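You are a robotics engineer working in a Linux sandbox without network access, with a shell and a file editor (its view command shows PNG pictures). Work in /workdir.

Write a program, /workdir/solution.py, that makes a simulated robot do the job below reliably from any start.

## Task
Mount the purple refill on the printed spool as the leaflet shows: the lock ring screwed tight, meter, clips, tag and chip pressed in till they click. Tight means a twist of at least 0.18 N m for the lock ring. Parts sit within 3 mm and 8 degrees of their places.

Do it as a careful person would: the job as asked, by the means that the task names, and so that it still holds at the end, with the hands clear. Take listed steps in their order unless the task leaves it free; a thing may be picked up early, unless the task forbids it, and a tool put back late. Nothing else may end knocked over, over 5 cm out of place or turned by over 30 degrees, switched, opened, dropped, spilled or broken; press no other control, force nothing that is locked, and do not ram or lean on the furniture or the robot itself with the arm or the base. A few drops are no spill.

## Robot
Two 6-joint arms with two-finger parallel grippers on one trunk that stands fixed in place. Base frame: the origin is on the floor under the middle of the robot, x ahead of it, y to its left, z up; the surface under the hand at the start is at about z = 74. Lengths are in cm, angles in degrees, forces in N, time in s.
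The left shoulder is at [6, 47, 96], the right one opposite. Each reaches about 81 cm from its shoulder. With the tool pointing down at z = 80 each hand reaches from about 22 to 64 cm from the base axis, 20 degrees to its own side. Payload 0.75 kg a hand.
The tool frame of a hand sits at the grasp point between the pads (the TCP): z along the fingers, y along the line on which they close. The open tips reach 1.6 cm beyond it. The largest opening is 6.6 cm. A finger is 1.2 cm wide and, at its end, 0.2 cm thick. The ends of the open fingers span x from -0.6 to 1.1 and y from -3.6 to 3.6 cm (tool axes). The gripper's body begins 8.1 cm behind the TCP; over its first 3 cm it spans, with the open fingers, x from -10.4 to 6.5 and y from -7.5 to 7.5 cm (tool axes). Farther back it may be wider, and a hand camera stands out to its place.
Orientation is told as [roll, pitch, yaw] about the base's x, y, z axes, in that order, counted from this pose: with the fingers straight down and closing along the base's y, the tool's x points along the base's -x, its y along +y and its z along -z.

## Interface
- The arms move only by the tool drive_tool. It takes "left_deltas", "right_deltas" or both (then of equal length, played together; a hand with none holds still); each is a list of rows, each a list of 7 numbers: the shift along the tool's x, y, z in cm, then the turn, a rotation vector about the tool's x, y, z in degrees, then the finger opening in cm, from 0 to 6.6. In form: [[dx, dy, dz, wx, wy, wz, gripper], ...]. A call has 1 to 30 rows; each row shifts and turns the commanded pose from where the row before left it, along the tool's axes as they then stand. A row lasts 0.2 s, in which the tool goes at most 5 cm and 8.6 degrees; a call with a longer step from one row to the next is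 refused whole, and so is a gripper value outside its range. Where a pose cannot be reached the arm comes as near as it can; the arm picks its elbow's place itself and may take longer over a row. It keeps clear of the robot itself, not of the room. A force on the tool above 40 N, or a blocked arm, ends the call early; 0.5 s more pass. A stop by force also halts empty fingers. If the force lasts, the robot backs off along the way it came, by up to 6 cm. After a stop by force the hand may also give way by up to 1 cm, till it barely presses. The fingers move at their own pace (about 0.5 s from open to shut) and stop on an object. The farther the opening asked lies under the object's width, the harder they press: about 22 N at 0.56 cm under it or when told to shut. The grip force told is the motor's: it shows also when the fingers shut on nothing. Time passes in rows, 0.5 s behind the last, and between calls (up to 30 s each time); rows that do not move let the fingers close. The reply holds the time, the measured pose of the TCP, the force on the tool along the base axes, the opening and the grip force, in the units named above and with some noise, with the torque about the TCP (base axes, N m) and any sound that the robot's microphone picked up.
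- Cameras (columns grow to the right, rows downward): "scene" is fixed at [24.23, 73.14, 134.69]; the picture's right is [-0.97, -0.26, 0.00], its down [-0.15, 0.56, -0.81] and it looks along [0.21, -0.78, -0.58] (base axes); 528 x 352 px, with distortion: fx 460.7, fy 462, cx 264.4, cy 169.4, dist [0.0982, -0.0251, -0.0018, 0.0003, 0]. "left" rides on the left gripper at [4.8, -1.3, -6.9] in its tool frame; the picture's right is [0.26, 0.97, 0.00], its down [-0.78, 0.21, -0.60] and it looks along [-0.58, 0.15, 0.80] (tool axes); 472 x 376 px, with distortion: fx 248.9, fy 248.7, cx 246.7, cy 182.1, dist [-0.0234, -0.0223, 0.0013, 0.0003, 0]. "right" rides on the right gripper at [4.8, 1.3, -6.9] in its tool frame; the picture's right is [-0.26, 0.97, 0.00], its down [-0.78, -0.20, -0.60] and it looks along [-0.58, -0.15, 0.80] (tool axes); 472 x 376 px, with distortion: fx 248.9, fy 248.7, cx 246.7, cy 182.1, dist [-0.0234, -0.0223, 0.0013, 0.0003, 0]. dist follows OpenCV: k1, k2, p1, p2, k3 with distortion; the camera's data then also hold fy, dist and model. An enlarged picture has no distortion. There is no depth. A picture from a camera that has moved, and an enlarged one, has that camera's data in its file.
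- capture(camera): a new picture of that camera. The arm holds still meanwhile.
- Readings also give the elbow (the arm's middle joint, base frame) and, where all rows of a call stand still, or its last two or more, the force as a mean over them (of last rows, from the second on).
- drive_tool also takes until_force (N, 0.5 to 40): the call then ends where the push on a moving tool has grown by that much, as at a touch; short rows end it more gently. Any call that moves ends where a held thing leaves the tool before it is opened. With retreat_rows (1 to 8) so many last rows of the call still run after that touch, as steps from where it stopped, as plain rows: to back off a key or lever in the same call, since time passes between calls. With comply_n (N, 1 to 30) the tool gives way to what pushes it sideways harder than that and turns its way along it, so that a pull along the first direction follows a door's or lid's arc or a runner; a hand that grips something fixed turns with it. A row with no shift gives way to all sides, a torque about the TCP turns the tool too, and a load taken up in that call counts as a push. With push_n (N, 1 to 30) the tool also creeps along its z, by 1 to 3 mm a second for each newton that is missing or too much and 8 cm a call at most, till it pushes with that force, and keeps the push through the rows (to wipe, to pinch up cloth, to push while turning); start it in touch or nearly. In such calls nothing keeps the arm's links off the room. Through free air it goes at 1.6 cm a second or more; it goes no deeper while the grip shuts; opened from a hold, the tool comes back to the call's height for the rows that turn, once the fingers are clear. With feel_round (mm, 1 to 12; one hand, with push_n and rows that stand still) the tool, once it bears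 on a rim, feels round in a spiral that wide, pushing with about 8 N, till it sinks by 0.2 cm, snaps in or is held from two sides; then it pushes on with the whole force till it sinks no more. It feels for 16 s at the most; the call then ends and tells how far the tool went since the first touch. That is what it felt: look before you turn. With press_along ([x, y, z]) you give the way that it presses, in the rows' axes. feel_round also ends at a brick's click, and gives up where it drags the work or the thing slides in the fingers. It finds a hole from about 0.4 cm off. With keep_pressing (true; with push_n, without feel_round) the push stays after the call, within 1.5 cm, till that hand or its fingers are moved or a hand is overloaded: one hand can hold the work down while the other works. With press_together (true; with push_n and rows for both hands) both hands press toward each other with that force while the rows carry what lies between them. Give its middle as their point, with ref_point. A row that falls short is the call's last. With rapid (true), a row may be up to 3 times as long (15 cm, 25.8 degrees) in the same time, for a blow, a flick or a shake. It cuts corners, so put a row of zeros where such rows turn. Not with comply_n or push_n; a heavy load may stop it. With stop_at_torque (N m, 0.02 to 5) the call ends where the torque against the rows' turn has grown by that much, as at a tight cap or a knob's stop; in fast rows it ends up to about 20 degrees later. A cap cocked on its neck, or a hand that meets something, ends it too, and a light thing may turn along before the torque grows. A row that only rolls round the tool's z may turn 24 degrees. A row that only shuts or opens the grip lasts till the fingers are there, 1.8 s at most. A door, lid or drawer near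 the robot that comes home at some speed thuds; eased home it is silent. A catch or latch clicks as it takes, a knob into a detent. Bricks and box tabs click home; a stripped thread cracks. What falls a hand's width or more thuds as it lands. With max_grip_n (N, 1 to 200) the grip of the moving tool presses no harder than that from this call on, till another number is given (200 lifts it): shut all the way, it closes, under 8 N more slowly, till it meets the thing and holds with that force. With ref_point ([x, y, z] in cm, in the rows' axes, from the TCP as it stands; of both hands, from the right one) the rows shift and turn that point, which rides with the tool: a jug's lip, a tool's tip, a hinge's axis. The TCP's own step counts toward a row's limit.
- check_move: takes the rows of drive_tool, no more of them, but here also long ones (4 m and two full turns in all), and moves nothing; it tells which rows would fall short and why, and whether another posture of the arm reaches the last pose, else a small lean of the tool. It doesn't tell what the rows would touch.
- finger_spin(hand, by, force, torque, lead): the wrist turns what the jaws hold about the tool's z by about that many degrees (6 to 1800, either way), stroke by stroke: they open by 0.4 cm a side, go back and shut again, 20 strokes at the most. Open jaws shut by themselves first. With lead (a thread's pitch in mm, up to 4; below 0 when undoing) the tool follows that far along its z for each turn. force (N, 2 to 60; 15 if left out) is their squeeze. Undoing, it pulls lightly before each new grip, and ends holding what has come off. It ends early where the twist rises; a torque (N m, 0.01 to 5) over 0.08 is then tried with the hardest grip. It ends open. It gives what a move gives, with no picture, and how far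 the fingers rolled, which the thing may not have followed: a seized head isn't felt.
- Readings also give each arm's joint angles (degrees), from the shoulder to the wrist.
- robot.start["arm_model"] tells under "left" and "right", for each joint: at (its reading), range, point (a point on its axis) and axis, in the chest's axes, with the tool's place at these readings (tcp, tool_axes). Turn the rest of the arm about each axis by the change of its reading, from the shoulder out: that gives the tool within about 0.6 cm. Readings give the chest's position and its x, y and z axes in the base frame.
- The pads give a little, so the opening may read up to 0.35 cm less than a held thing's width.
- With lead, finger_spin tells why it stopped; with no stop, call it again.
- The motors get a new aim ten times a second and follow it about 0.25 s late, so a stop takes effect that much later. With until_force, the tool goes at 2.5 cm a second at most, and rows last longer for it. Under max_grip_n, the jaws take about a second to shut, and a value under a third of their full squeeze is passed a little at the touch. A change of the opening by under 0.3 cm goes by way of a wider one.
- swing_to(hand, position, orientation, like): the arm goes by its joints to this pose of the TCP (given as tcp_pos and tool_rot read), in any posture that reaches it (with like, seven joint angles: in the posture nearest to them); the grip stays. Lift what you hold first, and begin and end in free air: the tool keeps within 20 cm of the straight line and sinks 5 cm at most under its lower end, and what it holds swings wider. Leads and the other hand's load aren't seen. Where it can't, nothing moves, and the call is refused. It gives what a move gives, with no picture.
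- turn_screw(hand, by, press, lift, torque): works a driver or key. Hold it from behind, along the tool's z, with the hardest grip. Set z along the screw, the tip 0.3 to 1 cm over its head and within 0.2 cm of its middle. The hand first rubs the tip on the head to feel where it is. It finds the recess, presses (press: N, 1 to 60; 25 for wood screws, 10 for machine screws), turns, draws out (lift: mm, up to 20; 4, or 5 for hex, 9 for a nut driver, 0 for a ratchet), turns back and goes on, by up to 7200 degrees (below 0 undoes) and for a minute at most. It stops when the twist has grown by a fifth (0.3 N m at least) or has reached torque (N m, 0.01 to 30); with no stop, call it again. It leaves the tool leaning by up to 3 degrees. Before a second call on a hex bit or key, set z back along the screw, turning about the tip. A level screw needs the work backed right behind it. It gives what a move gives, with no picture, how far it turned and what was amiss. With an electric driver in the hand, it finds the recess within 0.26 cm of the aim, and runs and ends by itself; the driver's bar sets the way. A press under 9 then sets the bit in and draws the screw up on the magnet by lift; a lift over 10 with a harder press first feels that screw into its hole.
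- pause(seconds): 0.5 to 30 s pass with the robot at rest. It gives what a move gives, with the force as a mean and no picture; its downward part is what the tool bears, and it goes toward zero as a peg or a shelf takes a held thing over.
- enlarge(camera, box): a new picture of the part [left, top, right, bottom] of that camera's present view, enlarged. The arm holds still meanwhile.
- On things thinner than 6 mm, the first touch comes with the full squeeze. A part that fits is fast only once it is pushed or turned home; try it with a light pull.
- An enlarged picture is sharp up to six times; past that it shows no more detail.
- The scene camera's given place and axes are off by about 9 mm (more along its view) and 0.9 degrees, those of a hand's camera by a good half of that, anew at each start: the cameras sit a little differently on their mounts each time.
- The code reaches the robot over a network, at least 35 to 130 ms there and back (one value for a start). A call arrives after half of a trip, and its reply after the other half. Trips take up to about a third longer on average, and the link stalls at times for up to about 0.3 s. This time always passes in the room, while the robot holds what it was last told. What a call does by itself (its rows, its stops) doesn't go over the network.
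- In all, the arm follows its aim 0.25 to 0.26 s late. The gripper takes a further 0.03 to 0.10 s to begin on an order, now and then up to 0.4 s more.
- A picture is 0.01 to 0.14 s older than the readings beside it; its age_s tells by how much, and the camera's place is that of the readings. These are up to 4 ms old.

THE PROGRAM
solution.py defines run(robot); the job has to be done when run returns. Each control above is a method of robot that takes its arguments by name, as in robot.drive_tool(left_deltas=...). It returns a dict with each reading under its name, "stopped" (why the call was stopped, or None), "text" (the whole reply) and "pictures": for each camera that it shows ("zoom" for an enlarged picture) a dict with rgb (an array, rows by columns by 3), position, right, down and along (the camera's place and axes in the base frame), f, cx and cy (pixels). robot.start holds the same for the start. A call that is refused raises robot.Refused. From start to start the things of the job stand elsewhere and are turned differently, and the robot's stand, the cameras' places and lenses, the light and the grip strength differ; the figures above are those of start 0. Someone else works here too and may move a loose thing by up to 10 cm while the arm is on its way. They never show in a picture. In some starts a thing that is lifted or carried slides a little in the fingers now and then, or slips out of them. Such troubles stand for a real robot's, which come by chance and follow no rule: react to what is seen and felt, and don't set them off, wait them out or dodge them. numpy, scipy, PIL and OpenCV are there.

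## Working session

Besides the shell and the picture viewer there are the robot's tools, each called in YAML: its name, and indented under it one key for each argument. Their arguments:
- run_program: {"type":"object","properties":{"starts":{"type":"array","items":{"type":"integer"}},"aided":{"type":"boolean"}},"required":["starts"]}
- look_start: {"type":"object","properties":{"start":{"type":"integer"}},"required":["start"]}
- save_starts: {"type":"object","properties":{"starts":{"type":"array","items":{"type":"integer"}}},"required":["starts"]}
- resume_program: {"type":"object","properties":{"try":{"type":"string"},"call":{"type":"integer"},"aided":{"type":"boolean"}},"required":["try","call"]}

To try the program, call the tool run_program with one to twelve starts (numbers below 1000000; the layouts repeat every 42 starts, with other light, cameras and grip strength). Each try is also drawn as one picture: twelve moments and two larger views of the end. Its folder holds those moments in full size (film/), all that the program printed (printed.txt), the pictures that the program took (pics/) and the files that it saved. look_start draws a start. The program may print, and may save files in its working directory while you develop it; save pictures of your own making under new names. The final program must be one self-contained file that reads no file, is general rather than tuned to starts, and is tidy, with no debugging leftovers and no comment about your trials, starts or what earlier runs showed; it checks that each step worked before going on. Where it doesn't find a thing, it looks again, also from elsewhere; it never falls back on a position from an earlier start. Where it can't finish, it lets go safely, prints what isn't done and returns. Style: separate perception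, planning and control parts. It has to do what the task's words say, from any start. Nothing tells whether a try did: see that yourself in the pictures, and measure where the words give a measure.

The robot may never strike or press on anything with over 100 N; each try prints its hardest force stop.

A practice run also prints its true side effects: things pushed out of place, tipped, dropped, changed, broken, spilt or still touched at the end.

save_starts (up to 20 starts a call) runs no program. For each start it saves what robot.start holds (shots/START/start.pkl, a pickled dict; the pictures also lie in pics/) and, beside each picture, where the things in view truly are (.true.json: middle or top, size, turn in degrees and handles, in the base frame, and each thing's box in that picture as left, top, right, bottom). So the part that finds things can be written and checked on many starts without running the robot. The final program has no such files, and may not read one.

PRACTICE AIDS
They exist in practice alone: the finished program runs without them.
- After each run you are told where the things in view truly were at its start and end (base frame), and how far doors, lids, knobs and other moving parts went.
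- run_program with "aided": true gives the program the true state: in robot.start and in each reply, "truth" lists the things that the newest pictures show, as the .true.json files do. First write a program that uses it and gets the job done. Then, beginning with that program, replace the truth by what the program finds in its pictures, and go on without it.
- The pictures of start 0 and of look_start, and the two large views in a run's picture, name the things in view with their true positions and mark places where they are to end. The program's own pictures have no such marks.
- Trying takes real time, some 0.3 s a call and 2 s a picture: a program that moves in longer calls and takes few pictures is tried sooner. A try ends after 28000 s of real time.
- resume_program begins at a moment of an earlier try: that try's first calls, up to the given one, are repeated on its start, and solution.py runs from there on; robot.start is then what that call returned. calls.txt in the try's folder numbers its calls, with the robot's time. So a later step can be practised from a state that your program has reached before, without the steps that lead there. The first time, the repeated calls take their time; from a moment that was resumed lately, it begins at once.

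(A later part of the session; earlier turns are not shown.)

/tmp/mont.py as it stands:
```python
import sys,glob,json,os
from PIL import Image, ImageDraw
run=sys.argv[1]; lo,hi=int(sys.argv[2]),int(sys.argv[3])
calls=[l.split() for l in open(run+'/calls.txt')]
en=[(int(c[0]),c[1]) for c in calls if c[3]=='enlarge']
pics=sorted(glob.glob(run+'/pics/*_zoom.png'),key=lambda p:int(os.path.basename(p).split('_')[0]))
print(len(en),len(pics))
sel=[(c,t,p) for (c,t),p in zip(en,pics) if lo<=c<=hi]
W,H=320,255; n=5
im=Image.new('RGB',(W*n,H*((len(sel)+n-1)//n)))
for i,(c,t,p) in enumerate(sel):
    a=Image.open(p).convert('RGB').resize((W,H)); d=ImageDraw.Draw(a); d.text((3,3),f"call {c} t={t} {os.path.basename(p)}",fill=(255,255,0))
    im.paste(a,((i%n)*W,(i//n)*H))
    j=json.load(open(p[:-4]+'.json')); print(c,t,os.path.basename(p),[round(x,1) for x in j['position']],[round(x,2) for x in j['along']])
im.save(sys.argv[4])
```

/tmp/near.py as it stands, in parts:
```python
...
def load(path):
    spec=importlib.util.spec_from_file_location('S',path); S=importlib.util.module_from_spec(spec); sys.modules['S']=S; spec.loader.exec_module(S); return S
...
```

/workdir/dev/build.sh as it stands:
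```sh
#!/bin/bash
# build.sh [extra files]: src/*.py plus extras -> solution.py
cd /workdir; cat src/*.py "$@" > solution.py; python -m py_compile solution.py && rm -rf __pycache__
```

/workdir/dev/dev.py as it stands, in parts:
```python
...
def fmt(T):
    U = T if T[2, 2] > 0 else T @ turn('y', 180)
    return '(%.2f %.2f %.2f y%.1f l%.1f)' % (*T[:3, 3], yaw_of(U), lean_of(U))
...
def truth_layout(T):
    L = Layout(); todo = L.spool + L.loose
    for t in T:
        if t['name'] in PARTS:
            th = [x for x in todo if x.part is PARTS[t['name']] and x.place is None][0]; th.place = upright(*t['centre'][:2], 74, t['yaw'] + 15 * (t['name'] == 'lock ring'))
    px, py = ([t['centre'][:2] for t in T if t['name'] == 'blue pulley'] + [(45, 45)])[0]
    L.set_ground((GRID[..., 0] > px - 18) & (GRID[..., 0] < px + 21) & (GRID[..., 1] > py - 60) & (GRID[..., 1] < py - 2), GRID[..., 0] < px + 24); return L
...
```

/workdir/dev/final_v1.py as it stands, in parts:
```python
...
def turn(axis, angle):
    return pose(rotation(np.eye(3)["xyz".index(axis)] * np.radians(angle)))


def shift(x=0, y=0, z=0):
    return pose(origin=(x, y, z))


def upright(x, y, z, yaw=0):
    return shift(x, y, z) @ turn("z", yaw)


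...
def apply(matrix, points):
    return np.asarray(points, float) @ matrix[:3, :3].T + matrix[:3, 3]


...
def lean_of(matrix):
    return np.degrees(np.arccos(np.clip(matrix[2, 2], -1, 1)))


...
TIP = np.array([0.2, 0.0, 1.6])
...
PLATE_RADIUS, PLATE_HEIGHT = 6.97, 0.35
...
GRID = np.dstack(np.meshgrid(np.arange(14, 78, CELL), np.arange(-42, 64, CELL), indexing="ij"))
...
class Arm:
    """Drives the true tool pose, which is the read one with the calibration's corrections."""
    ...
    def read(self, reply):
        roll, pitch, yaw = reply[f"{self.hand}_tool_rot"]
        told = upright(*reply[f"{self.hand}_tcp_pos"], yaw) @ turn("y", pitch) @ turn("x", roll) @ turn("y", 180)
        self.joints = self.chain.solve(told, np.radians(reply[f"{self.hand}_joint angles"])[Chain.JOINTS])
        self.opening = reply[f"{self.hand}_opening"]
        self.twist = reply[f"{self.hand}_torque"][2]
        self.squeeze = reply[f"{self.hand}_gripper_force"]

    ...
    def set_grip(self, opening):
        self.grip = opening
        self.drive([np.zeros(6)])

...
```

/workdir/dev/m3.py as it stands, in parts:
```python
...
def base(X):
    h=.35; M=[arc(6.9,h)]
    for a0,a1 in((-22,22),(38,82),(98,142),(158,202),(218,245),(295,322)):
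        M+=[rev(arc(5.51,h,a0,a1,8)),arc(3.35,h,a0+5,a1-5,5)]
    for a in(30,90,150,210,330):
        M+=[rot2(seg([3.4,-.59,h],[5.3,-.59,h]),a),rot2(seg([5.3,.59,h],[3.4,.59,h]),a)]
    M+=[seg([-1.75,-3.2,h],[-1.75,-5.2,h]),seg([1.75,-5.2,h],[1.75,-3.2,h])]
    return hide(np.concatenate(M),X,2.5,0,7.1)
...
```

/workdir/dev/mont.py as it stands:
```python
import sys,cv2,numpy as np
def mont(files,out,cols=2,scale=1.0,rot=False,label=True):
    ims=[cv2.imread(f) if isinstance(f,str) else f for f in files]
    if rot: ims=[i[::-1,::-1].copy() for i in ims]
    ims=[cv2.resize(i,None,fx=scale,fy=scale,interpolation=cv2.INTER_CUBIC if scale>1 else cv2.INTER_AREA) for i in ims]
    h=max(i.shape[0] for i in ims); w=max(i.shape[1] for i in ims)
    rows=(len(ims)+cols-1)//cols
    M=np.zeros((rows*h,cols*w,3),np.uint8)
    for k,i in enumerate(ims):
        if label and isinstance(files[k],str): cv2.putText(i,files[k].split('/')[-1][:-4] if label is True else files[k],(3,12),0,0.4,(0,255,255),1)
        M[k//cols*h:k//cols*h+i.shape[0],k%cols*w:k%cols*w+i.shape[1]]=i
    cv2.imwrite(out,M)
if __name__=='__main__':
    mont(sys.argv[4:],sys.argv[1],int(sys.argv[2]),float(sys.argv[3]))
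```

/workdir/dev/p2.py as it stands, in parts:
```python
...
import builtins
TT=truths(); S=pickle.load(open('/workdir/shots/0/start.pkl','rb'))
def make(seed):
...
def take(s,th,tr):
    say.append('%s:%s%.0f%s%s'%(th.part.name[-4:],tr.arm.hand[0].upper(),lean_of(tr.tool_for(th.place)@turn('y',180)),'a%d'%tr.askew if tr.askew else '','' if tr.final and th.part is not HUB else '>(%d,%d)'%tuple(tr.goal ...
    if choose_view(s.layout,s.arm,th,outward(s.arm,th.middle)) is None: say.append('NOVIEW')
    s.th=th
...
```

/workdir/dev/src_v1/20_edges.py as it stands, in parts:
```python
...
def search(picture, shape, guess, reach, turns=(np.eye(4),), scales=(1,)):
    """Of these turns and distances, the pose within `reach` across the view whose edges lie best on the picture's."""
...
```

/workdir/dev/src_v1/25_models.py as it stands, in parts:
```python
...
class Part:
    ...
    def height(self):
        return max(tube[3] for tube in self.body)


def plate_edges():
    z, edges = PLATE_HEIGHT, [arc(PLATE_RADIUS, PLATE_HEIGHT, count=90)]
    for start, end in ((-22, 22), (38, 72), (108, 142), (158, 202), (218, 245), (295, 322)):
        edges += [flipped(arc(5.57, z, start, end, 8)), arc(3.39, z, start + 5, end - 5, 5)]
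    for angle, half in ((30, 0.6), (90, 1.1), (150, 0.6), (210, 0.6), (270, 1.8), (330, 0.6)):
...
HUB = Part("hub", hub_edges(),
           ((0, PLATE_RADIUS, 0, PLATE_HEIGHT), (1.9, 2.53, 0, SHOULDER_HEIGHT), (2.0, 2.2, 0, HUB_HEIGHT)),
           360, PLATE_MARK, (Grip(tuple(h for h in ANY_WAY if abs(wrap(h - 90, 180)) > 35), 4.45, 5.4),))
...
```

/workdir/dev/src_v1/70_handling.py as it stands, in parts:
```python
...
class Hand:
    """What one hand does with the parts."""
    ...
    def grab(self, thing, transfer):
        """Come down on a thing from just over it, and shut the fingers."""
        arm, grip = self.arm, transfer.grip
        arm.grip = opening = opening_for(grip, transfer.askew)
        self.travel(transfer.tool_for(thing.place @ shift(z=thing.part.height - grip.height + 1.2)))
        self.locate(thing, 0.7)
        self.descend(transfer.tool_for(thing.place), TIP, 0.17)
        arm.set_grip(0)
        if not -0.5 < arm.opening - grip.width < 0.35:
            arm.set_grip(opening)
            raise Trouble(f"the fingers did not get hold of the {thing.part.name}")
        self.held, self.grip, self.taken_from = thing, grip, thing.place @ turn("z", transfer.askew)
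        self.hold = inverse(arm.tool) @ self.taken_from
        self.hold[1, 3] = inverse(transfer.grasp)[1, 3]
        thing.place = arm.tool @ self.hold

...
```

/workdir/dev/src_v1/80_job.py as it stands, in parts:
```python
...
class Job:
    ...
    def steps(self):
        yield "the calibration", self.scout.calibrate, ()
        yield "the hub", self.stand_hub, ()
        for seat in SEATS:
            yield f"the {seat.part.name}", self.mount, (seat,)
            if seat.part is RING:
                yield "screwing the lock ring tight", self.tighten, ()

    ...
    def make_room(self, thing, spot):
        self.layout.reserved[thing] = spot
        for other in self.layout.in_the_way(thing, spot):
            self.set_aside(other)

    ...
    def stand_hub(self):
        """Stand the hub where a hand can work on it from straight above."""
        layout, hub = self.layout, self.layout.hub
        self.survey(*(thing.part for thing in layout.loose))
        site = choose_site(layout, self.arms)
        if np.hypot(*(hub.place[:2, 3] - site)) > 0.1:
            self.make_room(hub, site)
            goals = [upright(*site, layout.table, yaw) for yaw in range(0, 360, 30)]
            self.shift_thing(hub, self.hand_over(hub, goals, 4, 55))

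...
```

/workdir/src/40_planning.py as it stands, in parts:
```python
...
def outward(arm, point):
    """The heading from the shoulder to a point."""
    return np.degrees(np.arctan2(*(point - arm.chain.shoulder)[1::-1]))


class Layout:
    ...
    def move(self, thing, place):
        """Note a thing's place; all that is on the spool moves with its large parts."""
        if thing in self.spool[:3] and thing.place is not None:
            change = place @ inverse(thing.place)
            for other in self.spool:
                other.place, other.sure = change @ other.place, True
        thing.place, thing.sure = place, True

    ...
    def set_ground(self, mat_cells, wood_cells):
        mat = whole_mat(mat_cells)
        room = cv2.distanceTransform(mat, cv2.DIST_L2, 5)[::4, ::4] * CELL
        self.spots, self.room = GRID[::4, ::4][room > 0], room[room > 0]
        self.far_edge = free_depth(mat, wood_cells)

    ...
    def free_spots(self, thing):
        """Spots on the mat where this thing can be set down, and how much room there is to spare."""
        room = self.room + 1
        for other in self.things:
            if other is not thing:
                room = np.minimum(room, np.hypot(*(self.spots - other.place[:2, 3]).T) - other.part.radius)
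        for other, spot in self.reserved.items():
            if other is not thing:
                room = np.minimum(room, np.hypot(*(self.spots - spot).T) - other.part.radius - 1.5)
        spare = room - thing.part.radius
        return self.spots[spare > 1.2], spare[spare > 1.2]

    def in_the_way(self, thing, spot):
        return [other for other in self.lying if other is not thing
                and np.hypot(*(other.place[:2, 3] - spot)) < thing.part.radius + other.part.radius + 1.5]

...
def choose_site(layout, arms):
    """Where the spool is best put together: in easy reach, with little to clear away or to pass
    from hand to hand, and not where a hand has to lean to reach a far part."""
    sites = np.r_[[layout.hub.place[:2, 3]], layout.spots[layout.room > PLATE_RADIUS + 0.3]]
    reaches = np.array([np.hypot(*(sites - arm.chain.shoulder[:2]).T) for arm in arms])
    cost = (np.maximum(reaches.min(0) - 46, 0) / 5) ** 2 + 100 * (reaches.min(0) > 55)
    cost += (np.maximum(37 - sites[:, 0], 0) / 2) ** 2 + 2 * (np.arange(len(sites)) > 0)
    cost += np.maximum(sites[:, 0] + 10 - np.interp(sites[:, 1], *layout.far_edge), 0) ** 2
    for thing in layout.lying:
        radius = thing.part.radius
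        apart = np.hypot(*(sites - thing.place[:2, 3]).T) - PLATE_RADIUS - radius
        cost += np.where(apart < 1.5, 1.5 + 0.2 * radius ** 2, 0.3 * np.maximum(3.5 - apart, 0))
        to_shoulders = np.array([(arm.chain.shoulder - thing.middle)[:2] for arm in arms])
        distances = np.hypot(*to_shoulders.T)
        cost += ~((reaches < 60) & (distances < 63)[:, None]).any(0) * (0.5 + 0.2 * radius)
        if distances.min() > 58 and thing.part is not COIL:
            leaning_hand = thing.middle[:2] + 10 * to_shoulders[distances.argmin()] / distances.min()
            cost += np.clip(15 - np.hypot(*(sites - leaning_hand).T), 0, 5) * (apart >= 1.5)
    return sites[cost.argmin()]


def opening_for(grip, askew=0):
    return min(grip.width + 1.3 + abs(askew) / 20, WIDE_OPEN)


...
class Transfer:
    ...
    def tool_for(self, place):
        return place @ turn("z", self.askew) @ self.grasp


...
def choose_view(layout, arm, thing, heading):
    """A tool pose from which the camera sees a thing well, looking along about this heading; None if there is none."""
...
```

```bash
cd /workdir && cat dev/lib.py | head -30; ls runs | tr '\n' ' '; ls runs/042_start67; grep -h -n -E "locate flange|turn_ring|Done" runs/042_start67/notes.txt 2>/dev/null | head -70
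```

```text
import glob,sys
exec(''.join(open(f).read() for f in sorted(glob.glob('/workdir/src/*.py')))+open('/workdir/dev/dev.py').read())
from mont import mont
def load(run): return pickle.load(open(f'/workdir/runs/{run}/log.pkl','rb'))
class Fake:
    def __init__(s,start): s.start=start
def replay(run,only=None):
    """yields (index, name, args, reply, arms, picture or None)"""
    L=load(run); rb=Fake(L[0][2]); arms={h:Arm(rb,h) for h in HANDS}; last=L[0][2]
    pngs=sorted(glob.glob(f'/workdir/runs/{run}/pics/*_zoom.png'),key=lambda f:int(os.path.basename(f).split('_')[0])); zooms=[i for i,e in enumerate(L) if e[0]=='enlarge']
    assert len(pngs)==len(zooms),(len(pngs),len(zooms))
    for i,(n,k,r) in enumerate(L):
        p=None
        if 'left_tcp_pos' in r: last=r
        if only is not None and i not in only: continue
        for a in arms.values(): a.read(last)
        if 'corrections' in r:
            for a,c in zip(arms.values(),r['corrections']): a.correct(c)
        if n=='enlarge':
            d=dict(r['pictures']['zoom'])
            f=pngs[zooms.index(i)]
            d['rgb']=cv2.imread(f)[...,::-1] if os.path.exists(f) else cv2.imdecode(d['rgb'],1)
            import copy; p=Picture(d,copy.copy(arms.get(k['camera'])))
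        yield i,n,k,r,arms,p
002_start0 003_start3 004_start2 005_start2 006_start2 007_start10 007_start2 007_start7 008_start3 008_start7 009_start14 009_start6 010_start10 010_start16 011_start10 011_start16 012_start13 012_start15 013_start15 014_start15 015_start15 016_start15 017_start15 018_start15 019_start15 020_start15 021_start15 022_start15 023_start0 023_start1 023_start12 023_start15 023_start4 023_start5 023_start7 023_start8 024_start1 024_start15 024_start9 025_start0 025_start10 025_start11 025_start12 025_start13 025_start2 025_start3 025_start4 025_start5 025_start6 025_start7 025_start8 026_start11 027_start2 027_start6 028_start12 028_start2 029_start11 029_start12 029_start14 029_start16 029_start17 029_start18 029_start19 029_start2 029_start20 029_start4 029_start6 029_start8 030_start12 030_start17 030_start20 030_start21 030_start22 030_start23 030_start24 030_start25 030_start26 030_start6 031_start0 031_start20 031_start23 031_start24 031_start26 032_start10 032_start21 032_start3 032_start5 033_start10 033_start13 033_start5 034_start10 034_start13 034_start24 034_start5 035_start43 035_start44 035_start45 035_start46 035_start47 035_start49 035_start50 035_start51 036_start44 037_start44 038_start49 039_start49 040_start52 040_start53 040_start55 040_start56 040_start57 040_start58 040_start60 040_start61 040_start63 040_start64 041_start58 042_start42 042_start48 042_start54 042_start59 042_start62 042_start65 042_start66 042_start67 042_start68 042_start85 043_start54 044_start54 045_start86 045_start87 046_start27 046_start28 046_start29 046_start30 046_start31 046_start32 047_start0 048_start33 048_start34 048_start35 048_start36 048_start37 048_start38 049_start39 049_start40 049_start41 050_start41 calls.txt
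film
film.png
log.pkl
notes.txt
o
pics
printed.txt
rec.pkl
solution.py
st_0.pkl
st_115.pkl
st_148.pkl
st_214.pkl
st_246.pkl
st_363.pkl
st_399.pkl
st_436.pkl
st_470.pkl
st_503.pkl
st_535.pkl
st_570.pkl
st_59.pkl
49:#59 PRINT Done: the calibration.
89:#115 PRINT Done: the hub.
110:#148 PRINT Done: the coil.
114:#153   locate flange s0.97 c0.99 (52.41 -4.24 74.06 y91.0 l0.1)  T[-0.39 -0.04 0.06 y-0 tilt0]
115:#156   locate flange s0.97 c0.89 (52.36 -4.26 74.02 y90.9 l0.1)  T[-0.44 -0.06 0.02 y-0 tilt0]
123:#173   locate flange s0.96 c0.88 (51.99 -2.07 74.04 y179.8 l0.1)  T[-0.41 -0.07 0.04 y-0 tilt0]
125:#181   locate flange s0.99 c0.98 (51.88 -2.15 74.03 y179.8 l0.1)  T[-0.52 -0.15 0.03 y-0 tilt0]
126:#184   locate flange s0.97 c0.76 (51.87 -2.11 74.01 y179.9 l0.2)  T[-0.53 -0.11 0.01 y-0 tilt0]
140:#213   locate flange s0.89 c0.89 (53.45 21.25 78.74 y-62.0 l0.4)  T[-0.35 -0.14 0.24 y0 tilt1]
142:#214 PRINT Done: the flange.
153:#234   locate flange s0.86 c0.46 (53.42 21.29 78.76 y-62.0 l0.4)  T[-0.38 -0.11 0.26 y-0 tilt1]
161:#245   locate flange s0.97 c0.68 (53.30 21.37 78.74 y-61.7 l0.4)  T[-0.40 -0.13 0.14 y0 tilt1]
163:#246 PRINT Done: the lock ring.
180:#267   turn_ring False
181:#270   locate flange s0.93 c0.69 (53.23 21.68 78.73 y-91.3 l0.1)  T[-0.37 -0.22 0.13 y-0 tilt0]
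182:#270   locate flange s0.87 c0.70 (53.23 21.68 78.73 y88.7 l0.1)  T[-0.37 -0.22 0.13 y180 tilt0]
198:#291   turn_ring False
199:#294   locate flange s0.96 c0.67 (53.18 21.84 78.74 y-92.8 l0.1)  T[-0.43 -0.16 0.14 y0 tilt0]
200:#294   locate flange s0.90 c0.68 (53.18 21.84 78.74 y87.2 l0.1)  T[-0.42 -0.16 0.14 y-180 tilt0]
216:#316   turn_ring False
217:#318   locate flange s0.95 c0.67 (53.11 21.97 78.74 y-129.2 l0.1)  T[-0.39 -0.23 0.14 y-0 tilt0]
218:#318   locate flange s0.85 c0.68 (53.11 21.98 78.73 y50.9 l0.1)  T[-0.39 -0.22 0.13 y180 tilt0]
234:#339   turn_ring False
235:#341   locate flange s0.96 c0.67 (53.11 22.45 78.73 y-169.2 l0.1)  T[-0.39 -0.15 0.13 y-0 tilt0]
236:#341   locate flange s0.86 c0.67 (53.11 22.45 78.74 y10.9 l0.1)  T[-0.39 -0.15 0.14 y180 tilt0]
249:#359   turn_ring True
250:#362   locate flange s1.00 c0.65 (52.69 22.57 78.73 y54.9 l0.1)  T[-0.41 -0.23 0.13 y-0 tilt0]
251:#362   locate flange s0.93 c0.65 (52.69 22.58 78.73 y-125.1 l0.1)  T[-0.41 -0.22 0.13 y180 tilt0]
253:#363 PRINT Done: screwing the lock ring tight.
264:#381   locate flange s0.94 c0.37 (52.69 22.64 78.74 y55.0 l0.0)  T[-0.41 -0.16 0.14 y0 tilt0]
273:#398   locate flange s0.99 c0.61 (52.65 22.65 78.73 y54.9 l0.1)  T[-0.35 -0.15 0.13 y-0 tilt0]
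275:#399 PRINT Done: the pod.
286:#421   locate flange s0.96 c0.35 (52.58 22.64 78.71 y54.7 l0.1)  T[-0.42 -0.16 0.11 y-0 tilt0]
295:#435   locate flange s0.98 c0.64 (52.67 22.60 78.74 y55.0 l0.1)  T[-0.43 -0.20 0.14 y0 tilt0]
297:#436 PRINT Done: the meter.
308:#457   locate flange s0.76 c0.13 (53.41 21.77 78.58 y54.8 l0.0)  T[-0.19 -0.14 -0.02 y2 tilt0]
316:#469   locate flange s0.99 c0.47 (53.28 21.77 78.74 y52.9 l0.1)  T[-0.42 -0.14 0.14 y-0 tilt0]
318:#470 PRINT Done: the clip.
329:#490   locate flange s0.92 c0.23 (54.46 21.65 78.71 y53.6 l0.2)  T[-0.44 -0.15 0.11 y-0 tilt0]
337:#502   locate flange s0.99 c0.44 (54.54 21.55 78.73 y54.9 l0.2)  T[-0.45 -0.15 0.13 y-0 tilt0]
339:#503 PRINT Done: the clip.
350:#523   locate flange s1.00 c0.23 (54.56 21.53 78.75 y55.1 l0.1)  T[-0.44 -0.17 0.15 y0 tilt0]
358:#534   locate flange s1.00 c0.55 (54.59 21.54 78.73 y54.8 l0.1)  T[-0.31 -0.16 0.13 y-0 tilt0]
360:#535 PRINT Done: the tag.
371:#556   locate flange s0.97 c0.29 (54.51 21.56 78.78 y54.8 l0.1)  T[-0.39 -0.14 0.18 y-0 tilt0]
380:#569   locate flange s0.98 c0.43 (54.48 21.58 78.74 y55.0 l0.1)  T[-0.42 -0.23 0.14 y-0 tilt0]
382:#570 PRINT Done: the chip.
```

```bash
cd /workdir && python3 - <<'E'
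import glob,re,numpy as np
for f in sorted(glob.glob('runs/03[0-5]*/notes.txt')+glob.glob('runs/04[0-2]*/notes.txt')):
    last=None; marks={}; seq=[]
    for l in open(f):
        m=re.search(r'locate flange s(\S+) c\S+ \((\S+) (\S+) (\S+) ',l)
        if m and float(m[1])>0.6 and float(m[4])>78: last=np.array([float(m[2]),float(m[3])])
        m=re.search(r'PRINT Done: (.*)\.',l)
        if m and last is not None: seq.append((m[1],last))
    d=dict(seq)
    if 'screwing the lock ring tight' in d and 'the flange' in d:
        c=d['screwing the lock ring tight']-d['the flange']
        later=[np.hypot(*(b[1]-a[1])) for a,b in zip(seq[2:],seq[3:])]
        print(f.split('/')[1],'site',d['the flange'].round(0),'creep',c.round(1),'%.1f'%np.hypot(*c),'later',np.round(later,1))
E
```

```text
030_start12 site [37. -4.] creep [-0.7 -0.9] 1.1 later [0.1 0.3 0.4 0.3 0.2 0.6]
030_start17 site [51. 17.] creep [-0.6  0.7] 1.0 later [0.  0.  0.1 0.1 0.1 0. ]
030_start20 site [48. 21.] creep [0.2 1.3] 1.3 later [0.1 0.1 0.1 0.1]
030_start21 site [37. -4.] creep [-2.3  0.3] 2.3 later [0.2 0.1 0.3 0.1 0.1 0.1]
030_start22 site [44. 20.] creep [0.2 2. ] 2.0 later [0.  0.  0.1 0.1 0.1 0. ]
030_start24 site [37. -4.] creep [-2.   0.1] 2.0 later [0.3 0.  0.2 0.3 0. ]
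030_start25 site [53. 21.] creep [-0.6  0.5] 0.8 later [0.1 0.1 0.4 1.3 0.  0.1]
030_start6 site [43. 15.] creep [-0.3  1.2] 1.3 later [0.1 0.1 0.1 0.1 0.  0.1]
031_start0 site [38. 25.] creep [-0.8  1.6] 1.8 later [0.  0.  0.  0.1 0.1 0. ]
031_start20 site [39. 25.] creep [-0.1  1.5] 1.5 later [0.  0.  0.1 0.1 0.  0. ]
031_start23 site [38. 35.] creep [-1.1  0.7] 1.3 later [0.  0.  0.  0.1 0.  0. ]
031_start24 site [37. -4.] creep [-1.9 -0.4] 1.9 later [0.1 0.1 0.1 0.2 0.2 0.1]
031_start26 site [48. 17.] creep [0.2 1.3] 1.3 later [0.1 0.1 0.  0.1 0.  0. ]
032_start3 site [42. 30.] creep [-0.9  0.9] 1.3 later [0.  0.1 0.  0. ]
035_start43 site [42. 16.] creep [-0.3  1.8] 1.8 later [0.1 0.1 0.  0.  0.1 0.1]
035_start44 site [36.  4.] creep [-0.2  0.9] 0.9 later [0.1 0.2 0.1 0.2 0.1 0.1]
035_start45 site [42. 30.] creep [-1.   1.2] 1.5 later [0.  0.1 0.1 0.1 0.1 0.2]
035_start46 site [37. 23.] creep [-0.7  1.2] 1.4 later [0.2 0.1 0.1 0.1 0.  0.1]
035_start47 site [42. 14.] creep [0.  1.5] 1.5 later [0.1 0.2 0.1 0.  0.1 0. ]
035_start49 site [42. 20.] creep [0.1 1.1] 1.1 later [0.]
035_start50 site [37.  4.] creep [-0.   0.4] 0.4 later [0.  0.1 0.  0.1 0.1 0.1]
035_start51 site [50. 20.] creep [-0.6  0.7] 0.9 later [0.1 0.  0.  0.1 0.3 0. ]
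040_start52 site [48. 12.] creep [-0.3  0.8] 0.9 later [0.1 0.1 0.1 0.1 0.1 0.1]
040_start53 site [46. 20.] creep [0.2 1.4] 1.4 later [0.  0.  0.1 0.1 0.1 0. ]
040_start55 site [52. 23.] creep [-0.   1.1] 1.1 later [0.1 0.  0.  0.  0.1 0. ]
040_start56 site [39.  3.] creep [-0.3  0.9] 0.9 later [0.1 0.  0.1 0.1 0.  0. ]
040_start57 site [48. 18.] creep [0.1 1.5] 1.5 later [0.  0.  0.  0.1 0.1 0.2]
040_start58 site [37. 15.] creep [-0.   1.9] 1.9 later [0.  0.  0.  0.  0.  0.8]
040_start60 site [37. -4.] creep [-2.5 -0.2] 2.5 later [0.1 0.1 0.3 0.1 0.2 0.1]
040_start61 site [35. 13.] creep [0.8 1.9] 2.0 later [0.  0.1 0.1 0.1 0.  0.1]
040_start63 site [37. -3.] creep [-1.5 -0.3] 1.5 later [0.2 0.1 0.1 0.1 0.1 0.1]
040_start64 site [44. 20.] creep [0.3 1.5] 1.5 later [0.1 0.  0.1 0.  0.1 0. ]
042_start42 site [38. 25.] creep [-0.9  1.1] 1.4 later [0. 0. 0. 0. 0. 0.]
042_start48 site [43. 17.] creep [-0.2  1.8] 1.8 later [0.1 0.  0.1 0.  0.1 0. ]
042_start54 site [37. -4.] creep [-0.8 -0.7] 1.1 later [0.  0.2 0.3 0.4 0.  0.4]
042_start59 site [35. 31.] creep [-0.9  1.4] 1.7 later [0.  0.  0.1 0.  0.  0. ]
042_start62 site [40. 26.] creep [-0.3  1.5] 1.6 later [0.1 0.  0.1 0.1 0.  0.1]
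042_start65 site [38. 35.] creep [-0.7  1. ] 1.2 later [0.  0.1 0.1 0.1 0.  0.1]
042_start66 site [37. -4.] creep [-1.4 -0. ] 1.4 later [0.1 0.1 0.1 0.2 0.1 0. ]
042_start67 site [53. 21.] creep [-0.8  1.3] 1.5 later [0.1 0.1 1.  1.3 0.1 0.1]
042_start68 site [48. 17.] creep [0.3 1.6] 1.6 later [0.  0.1 0.  0.1 0.1 0. ]
042_start85 site [40. 15.] creep [-0.3  1.2] 1.2 later [0.  0.  0.  0.  0.1 0.1]
```

```bash
cd /workdir && grep -n "def radius" -B16 -A8 src/25_models.py && python3 - <<'E'
def sub(p,*pairs):
    s=open(p).read()
    for old,new in pairs:
        assert s.count(old)==1,(old,s.count(old)); s=s.replace(old,new)
    open(p,'w').write(s)
sub('src/25_models.py',('''        return max(tube[3] for tube in self.body)
''','''        return max(tube[3] for tube in self.body)

    @property
    def berth(self):
        """How far its middle has to be from a tall neighbour for the fingers to get at it."""
        return max(self.radius + 1.5, 4.5)
'''))
sub('src/40_planning.py',
('''                room = np.minimum(room, np.hypot(*(self.spots - spot).T) - other.part.radius - 1.5)
        spare = room - thing.part.radius
''','''                spare = np.minimum(spare, np.hypot(*(self.spots - spot).T) - other.part.radius - thing.part.berth)
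'''),
('''        for other, spot in self.reserved.items():
''','''        spare = room - thing.part.radius
        for other, spot in self.reserved.items():
'''),
('< thing.part.radius + other.part.radius + 1.5]','< thing.part.radius + other.part.berth]'),
('''        apart = np.hypot(*(sites - thing.place[:2, 3]).T) - PLATE_RADIUS - radius
        cost += np.where(apart < 1.5, 1.5 + 0.2 * radius ** 2, 0.3 * np.maximum(3.5 - apart, 0))
''','''        apart = np.hypot(*(sites - thing.place[:2, 3]).T) - PLATE_RADIUS - thing.part.berth
        cost += np.where(apart < 0, 1.5 + 0.2 * radius ** 2, 0.3 * np.maximum(2 - apart, 0))
'''),
('* (apart >= 1.5)','* (apart >= 0)'))
sub('src/80_job.py',('''        if np.hypot(*(hub.place[:2, 3] - site)) > 0.1:
            self.make_room(hub, site)
''','''        self.make_room(hub, site)
        if np.hypot(*(hub.place[:2, 3] - site)) > 0.1:
'''))
sub('src/70_handling.py',('''        arm.grip = opening = opening_for(grip, transfer.askew)
''','''        opening = opening_for(grip, transfer.askew)
        arm.set_grip(opening)
'''))
E
cat src/*.py > /tmp/v3.py; diff dev/final_v1.py /tmp/v3.py
cat > dev/p3.py <<'E'
"""whole plan with teleporting hands, spool creep, on the real layouts. usage: p3.py file range variant"""
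import sys,glob,json,os,pickle,time
exec(open(sys.argv[1]).read()+open('/workdir/dev/dev.py').read())
class Fake:
    def __init__(s,start): s.start=start
def truth(s):
    T={}
    for f in glob.glob(f'/workdir/shots/{s}/pics/*.true.json'):
        j=json.load(open(f)); j=j if isinstance(j,list) else j.get('things',j)
        for t in j: T[t['name'],tuple(np.round(t.get('centre',[0]),0))]=t
    return list(T.values())
S=pickle.load(open('/workdir/shots/0/start.pkl','rb'))
def make(seed):
    rng=np.random.default_rng(seed); T=truth(seed%42)
    L=truth_layout(T); pul=[t['centre'][:2] for t in T if t['name']=='blue pulley']
    px,py=pul[0] if pul else (45,45)
    mat=(GRID[...,0]>px-17.3)&(GRID[...,0]<px+20)&(GRID[...,1]>py-58.5)&(GRID[...,1]<py-5.5); L.set_ground(mat,GRID[...,0]<px+rng.uniform(22,27))
    allt=L.spool+L.loose
    for th in [t for t in allt if t.place is None]+(list(rng.choice(allt,2,replace=False)) if seed>=42 else []):
        for _ in range(2000):
            r=th.part.radius
            p=np.array([rng.uniform(px-17.3+r,px+17-r*.7),rng.uniform(py-58.5+r,py-5.5-r)])
            if th.place is not None and np.hypot(*(p-th.place[:2,3]))>10: continue
            if np.hypot(p[0]-6,abs(p[1])-47)<72 and all(np.hypot(*(p-o.place[:2,3]))>r+o.part.radius+2.0 for o in L.things if o is not th):
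                th.place=upright(*p,74,rng.uniform(0,360)); break
    return L
say=[]; stat={}
def true_room(L,tr,th):
    o=opening_for(tr.grip,tr.askew); T=tr.tool_for(th.place)
    pts=np.array([[x,side*(o/2+y),TIP[2]-b] for b in np.arange(0,7,0.1) for side in(-1,1) for x,y in((-0.3-0.35*b,0.1*b),(0.7+0.23*b,0.15+0.36*b),(-0.3-0.1*b,0.15+0.36*b),(0.7+0.23*b,0),(0.2,0.15+0.36*b))])
    P=apply(T,pts); low=P[P[:,2]<74+4.95]
    return (np.hypot(*(low[:,:2]-L.hub.place[:2,3]).T)-6.97).min() if len(low) else 9
def take(s,th,tr):
    say.append('%s:%s%.0f%s%s'%(th.part.name[-4:],tr.arm.hand[0].upper(),lean_of(tr.tool_for(th.place)@turn('y',180)),'a%d'%tr.askew if tr.askew else '','' if tr.final and th.part is not HUB else '>(%d,%d)'%tuple(tr.goal[:2,3])))
    stat['takes']+=1
    if len(s.layout.spool)>2: stat['room']=min(stat['room'],true_room(s.layout,tr,th))
    if choose_view(s.layout,s.arm,th,outward(s.arm,th.middle)) is None: say.append('NOVIEW')
    s.th=th
def put(s,place): s.th.place=place
def confirm(s,hand,th,seat,base,p):
    th.place=base.place@p; th.level=th.place[2,3]-74; s.layout.loose.remove(th); s.layout.spool.append(th)
def survey(s,*a):
    for t in s.layout.things: t.sure=True
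def tighten(s):
    L=s.layout; a=np.radians((105 if L.hub.place[1,3]>0 else 190)+np.random.normal()*25); m=np.random.uniform(.8,3)
    L.move(L.hub,shift(m*np.cos(a),m*np.sin(a))@L.hub.place@turn('z',np.random.uniform(0,360)))
    for t in L.lying:
        d=t.place[:2,3]-L.hub.place[:2,3]; n=np.hypot(*d); need=6.97+t.part.radius
        if n<need: t.place=shift(*d/n*(need-n))@t.place
Hand.take=take; Hand.put_down=put; Hand.mount=lambda *a:None; Hand.park=lambda s:None; Job.confirm=confirm; Job.survey=survey; Arm.can_reach=lambda *a:True; Job.tighten=tighten
for seed in eval(sys.argv[2]):
    say.clear(); stat.update(takes=0,room=9); t0=time.time(); np.random.seed(seed); L=make(seed)
    J=Job(Fake(S)); J.layout=J.scout.layout=L
    for h in J.hands.values(): h.layout=L
    try:
        for name,step,args in list(J.steps())[1:]: step(*args)
    except Trouble as e: say.append('FAIL '+str(e)+' '.join(fmt(t.place) for t in L.things if t.part.name in str(e)))
    print(seed,stat['takes'],'%.2f'%stat['room'],' '.join(say),'%.0fs'%(time.time()-t0),flush=True)
E
export OMP_NUM_THREADS=1; (timeout 500 python3 dev/p3.py dev/final_v1.py "range(84)" > /tmp/p1.txt 2>&1 &); timeout 500 python3 dev/p3.py /tmp/v3.py "range(84)" > /tmp/p3.txt 2>&1; sleep 3
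for f in /tmp/p1.txt /tmp/p3.txt; do awk '{n++; t+=$2; if($3<0)b++; if($3<0.4)c++} END{print n, "takes", t/n, "brush", b+0, "tight", c+0}' $f; grep -E "FAIL|NOVIEW|Error" $f; done
```

```text
21-    height: float
22-    rich: float
23-    poor: float
24-    contrast: float
25-
26-
27-@dataclass(frozen=True, eq=False)
28-class Part:
29-    name: str
30-    edges: Callable          # the eye's place -> [(colour channel, edge)]
31-    body: tuple = ()         # tubes (inner radius, outer radius, foot, top); all but the first may hide its edges
32-    symmetry: int = 360      # the turn after which it looks the same; 0 if it is round
33-    mark: Mark = None
34-    grips: tuple = ()
35-
36-    @property
37:    def radius(self):
38-        return max(tube[1] for tube in self.body)
39-
40-    @property
41-    def height(self):
42-        return max(tube[3] for tube in self.body)
43-
44-
45-def plate_edges():
503a504,508
>     @property
>     def berth(self):
>         """How far its middle has to be from a tall neighbour for the fingers to get at it."""
>         return max(self.radius + 1.5, 4.5)
> 
888c893
<                for back in (0, 0.8, 1.6, 2.5, 3.5, 5, 7) for side in (-1, 1)
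---
>                for back in (0, 0.8, 1.6, 2.5, 3.4, 4.2, 5.4, 7) for side in (-1, 1)
979c984,985
<         """The distance from each point to the nearest part, the leaflet or the robot's trunk."""
---
>         """The distance from each point to the nearest part, the leaflet or the robot's trunk.
>         Hands come from above, so all that lies under a part counts to it."""
986,988c992,993
<                 for _, outer, foot, top in thing.part.body:
<                     beyond = np.maximum(local[..., 2] - top, foot - local[..., 2])
<                     distance = np.minimum(distance, np.maximum(radius - outer, beyond))
---
>                 for _, outer, _, top in thing.part.body:
>                     distance = np.minimum(distance, np.maximum(radius - outer, local[..., 2] - top))
1007a1013
>         spare = room - thing.part.radius
1010,1011c1016
<                 room = np.minimum(room, np.hypot(*(self.spots - spot).T) - other.part.radius - 1.5)
<         spare = room - thing.part.radius
---
>                 spare = np.minimum(spare, np.hypot(*(self.spots - spot).T) - other.part.radius - thing.part.berth)
1016c1021
<                 and np.hypot(*(other.place[:2, 3] - spot)) < thing.part.radius + other.part.radius + 1.5]
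---
>                 and np.hypot(*(other.place[:2, 3] - spot)) < thing.part.radius + other.part.berth]
1034,1035c1039,1040
<         apart = np.hypot(*(sites - thing.place[:2, 3]).T) - PLATE_RADIUS - radius
<         cost += np.where(apart < 1.5, 1.5 + 0.2 * radius ** 2, 0.3 * np.maximum(3.5 - apart, 0))
---
>         apart = np.hypot(*(sites - thing.place[:2, 3]).T) - PLATE_RADIUS - thing.part.berth
>         cost += np.where(apart < 0, 1.5 + 0.2 * radius ** 2, 0.3 * np.maximum(2 - apart, 0))
1041c1046
<             cost += np.clip(15 - np.hypot(*(sites - leaning_hand).T), 0, 5) * (apart >= 1.5)
---
>             cost += np.clip(15 - np.hypot(*(sites - leaning_hand).T), 0, 5) * (apart >= 0)
1506c1511,1512
<         arm.grip = opening = opening_for(grip, transfer.askew)
---
>         opening = opening_for(grip, transfer.askew)
>         arm.set_grip(opening)
1940a1947
>         self.make_room(hub, site)
1942d1948
<             self.make_room(hub, site)
84 takes 11.6429 brush 8 tight 12
77 takes 12.0519 brush 0 tight 1
```

```bash
cd /workdir && python3 - <<'E'
def sub(p,*pairs):
    s=open(p).read()
    for old,new in pairs:
        assert s.count(old)==1,(old,s.count(old)); s=s.replace(old,new)
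    open(p,'w').write(s)
sub('src/40_planning.py',
('so all that lies under a part counts to it.','so the space under a part that rests on others counts to it.'),
('''                for _, outer, _, top in thing.part.body:
                    distance = np.minimum(distance, np.maximum(radius - outer, local[..., 2] - top))
''','''                for _, outer, foot, top in thing.part.body:
                    beyond = np.maximum(local[..., 2] - top, foot - thing.level - local[..., 2])
                    distance = np.minimum(distance, np.maximum(radius - outer, beyond))
'''))
E
dev/build.sh; cp solution.py dev/final_v2.py; python3 /tmp/near.py solution.py; export OMP_NUM_THREADS=1
(timeout 100 python3 dev/p3.py solution.py "[41,25,39,40,16,12]" > /tmp/p1.txt 2>&1 &); timeout 100 python3 dev/p3.py solution.py "[0,1,2,3,4,5,21,24]"; sleep 2; cat /tmp/p1.txt; rm -rf __pycache__; awk '{print $1%42, $2}' /tmp/p3.txt | head -42 | tr '\n' ';'; awk 'length>120' solution.py | head
```

```text
left False 2.0 28 [-0.04 -0.31 -0.95] heading 82 true room 0.31
left True 1.2 0.0 [-0. -0. -1.] heading -107 true room 0.49
0 15 1.32 eter:L0>(42,12) hub:L18>(38,25) coil:L0 ange:R10>(42,-6) ange:L18 ring:L0 pod:L48>(33,9) pod:L0 eter:L0 clip:L0 clip:R0>(33,-3) clip:L10 tag:L0 chip:R33>(33,-6) chip:L10 11s
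1 12 0.87 chip:L0>(30,27) hub:L10>(42,16) coil:L0 ange:R10>(44,-4) ange:L18 ring:L10 pod:L0 eter:L0 clip:L0 clip:L0 tag:L18 chip:L0 5s
2 12 2.53 hub:L10>(37,4) coil:L0 ange:R10 ring:L10 pod:R18 eter:L0 clip:L0 clip:L0 tag:R0>(24,-6) tag:L10 chip:R33>(33,-9) chip:L18 6s
3 11 2.43 hub:L18>(41,30) coil:L0 ange:R26>(56,0) ange:L26 ring:L10 pod:L0 eter:L0 clip:L10 clip:L18 tag:L0 chip:L0 6s
4 14 1.13 tag:L0>(34,38) chip:L0>(42,38) hub:L10>(37,20) coil:L0 ange:L33>(54,26) ange:L0 ring:L0 pod:L0 eter:L10 clip:L10 clip:R10>(33,3) clip:L0 tag:L0 chip:L0 7s
5 11 2.26 hub:L10>(43,13) coil:L0 ange:R10>(44,-4) ange:L18 ring:L10 pod:L18 eter:L0 clip:L0 clip:L10 tag:L18 chip:L0 6s
21 11 0.44 ring:R0>(30,-18) hub:L18>(37,-4) coil:L0 ange:R0 ring:R0 pod:L10 eter:L10 clip:L0 clip:L18 tag:R10 chip:R0 6s
24 16 1.13 tag:L0>(34,4) hub:L18>(46,13) coil:L0 ring:L18>(54,26) tag:L0>(42,28) ange:R10>(38,-4) ange:L10 ring:L0 pod:L0 eter:L0 clip:L0 clip:R10>(36,0) clip:L10 tag:L0 chip:R39a-28>(33,3) chip:L0 10s
41 13 4.82 clip:L0>(39,12) clip:L0>(33,9) hub:L0>(37,28) coil:L0 ange:R33>(50,0) ange:L18 ring:L10 pod:L18 eter:L18 clip:L0 clip:L0 tag:L18 chip:L0 7s
25 13 1.00 clip:L0>(52,28) tag:L0>(38,34) hub:L18>(42,16) coil:L0 ange:L33>(62,34) ange:L10 ring:L10 pod:L0 eter:L0 clip:L0 clip:L0 tag:L0 chip:L18 7s
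39 9 0.40 coil:L0 ange:L26 ring:L0 pod:L0 eter:L0 clip:L18 clip:L10 tag:L0 chip:L0 4s
40 12 1.36 tag:L0>(45,27) hub:L10>(37,14) coil:L0 ange:R26>(48,0) ange:L18 ring:L10 pod:L0 eter:L0 clip:L0 clip:L10 tag:L0 chip:L0 6s
16 11 1.74 hub:L10>(37,14) coil:L0 ange:L33>(52,28) ange:L0 ring:L0 pod:L0 eter:L0 clip:L10 clip:L0 tag:L18 chip:L18 4s
12 13 0.51 hub:R33>(45,-12) coil:L10>(48,4) coil:R18 ange:R0 ring:R10 pod:R10 eter:L0>(30,0) eter:R0 clip:R0 clip:L0>(30,3) clip:R10 tag:R18 chip:R0 13s
0 15;1 12;2 12;3 11;4 14;5 11;6 12;7 17;8 12;9 10;10 11;11 10;12 13;13 10;14 11;15 9;16 11;17 11;18 11;19 11;20 15;21 11;22 10;23 12;24 16;25 13;26 12;27 13;28 13;29 10;30 14;31 11;32 17;33 10;34 13;35 13;36 11;37 12;38 14;39 9;40 12;41 13;
```

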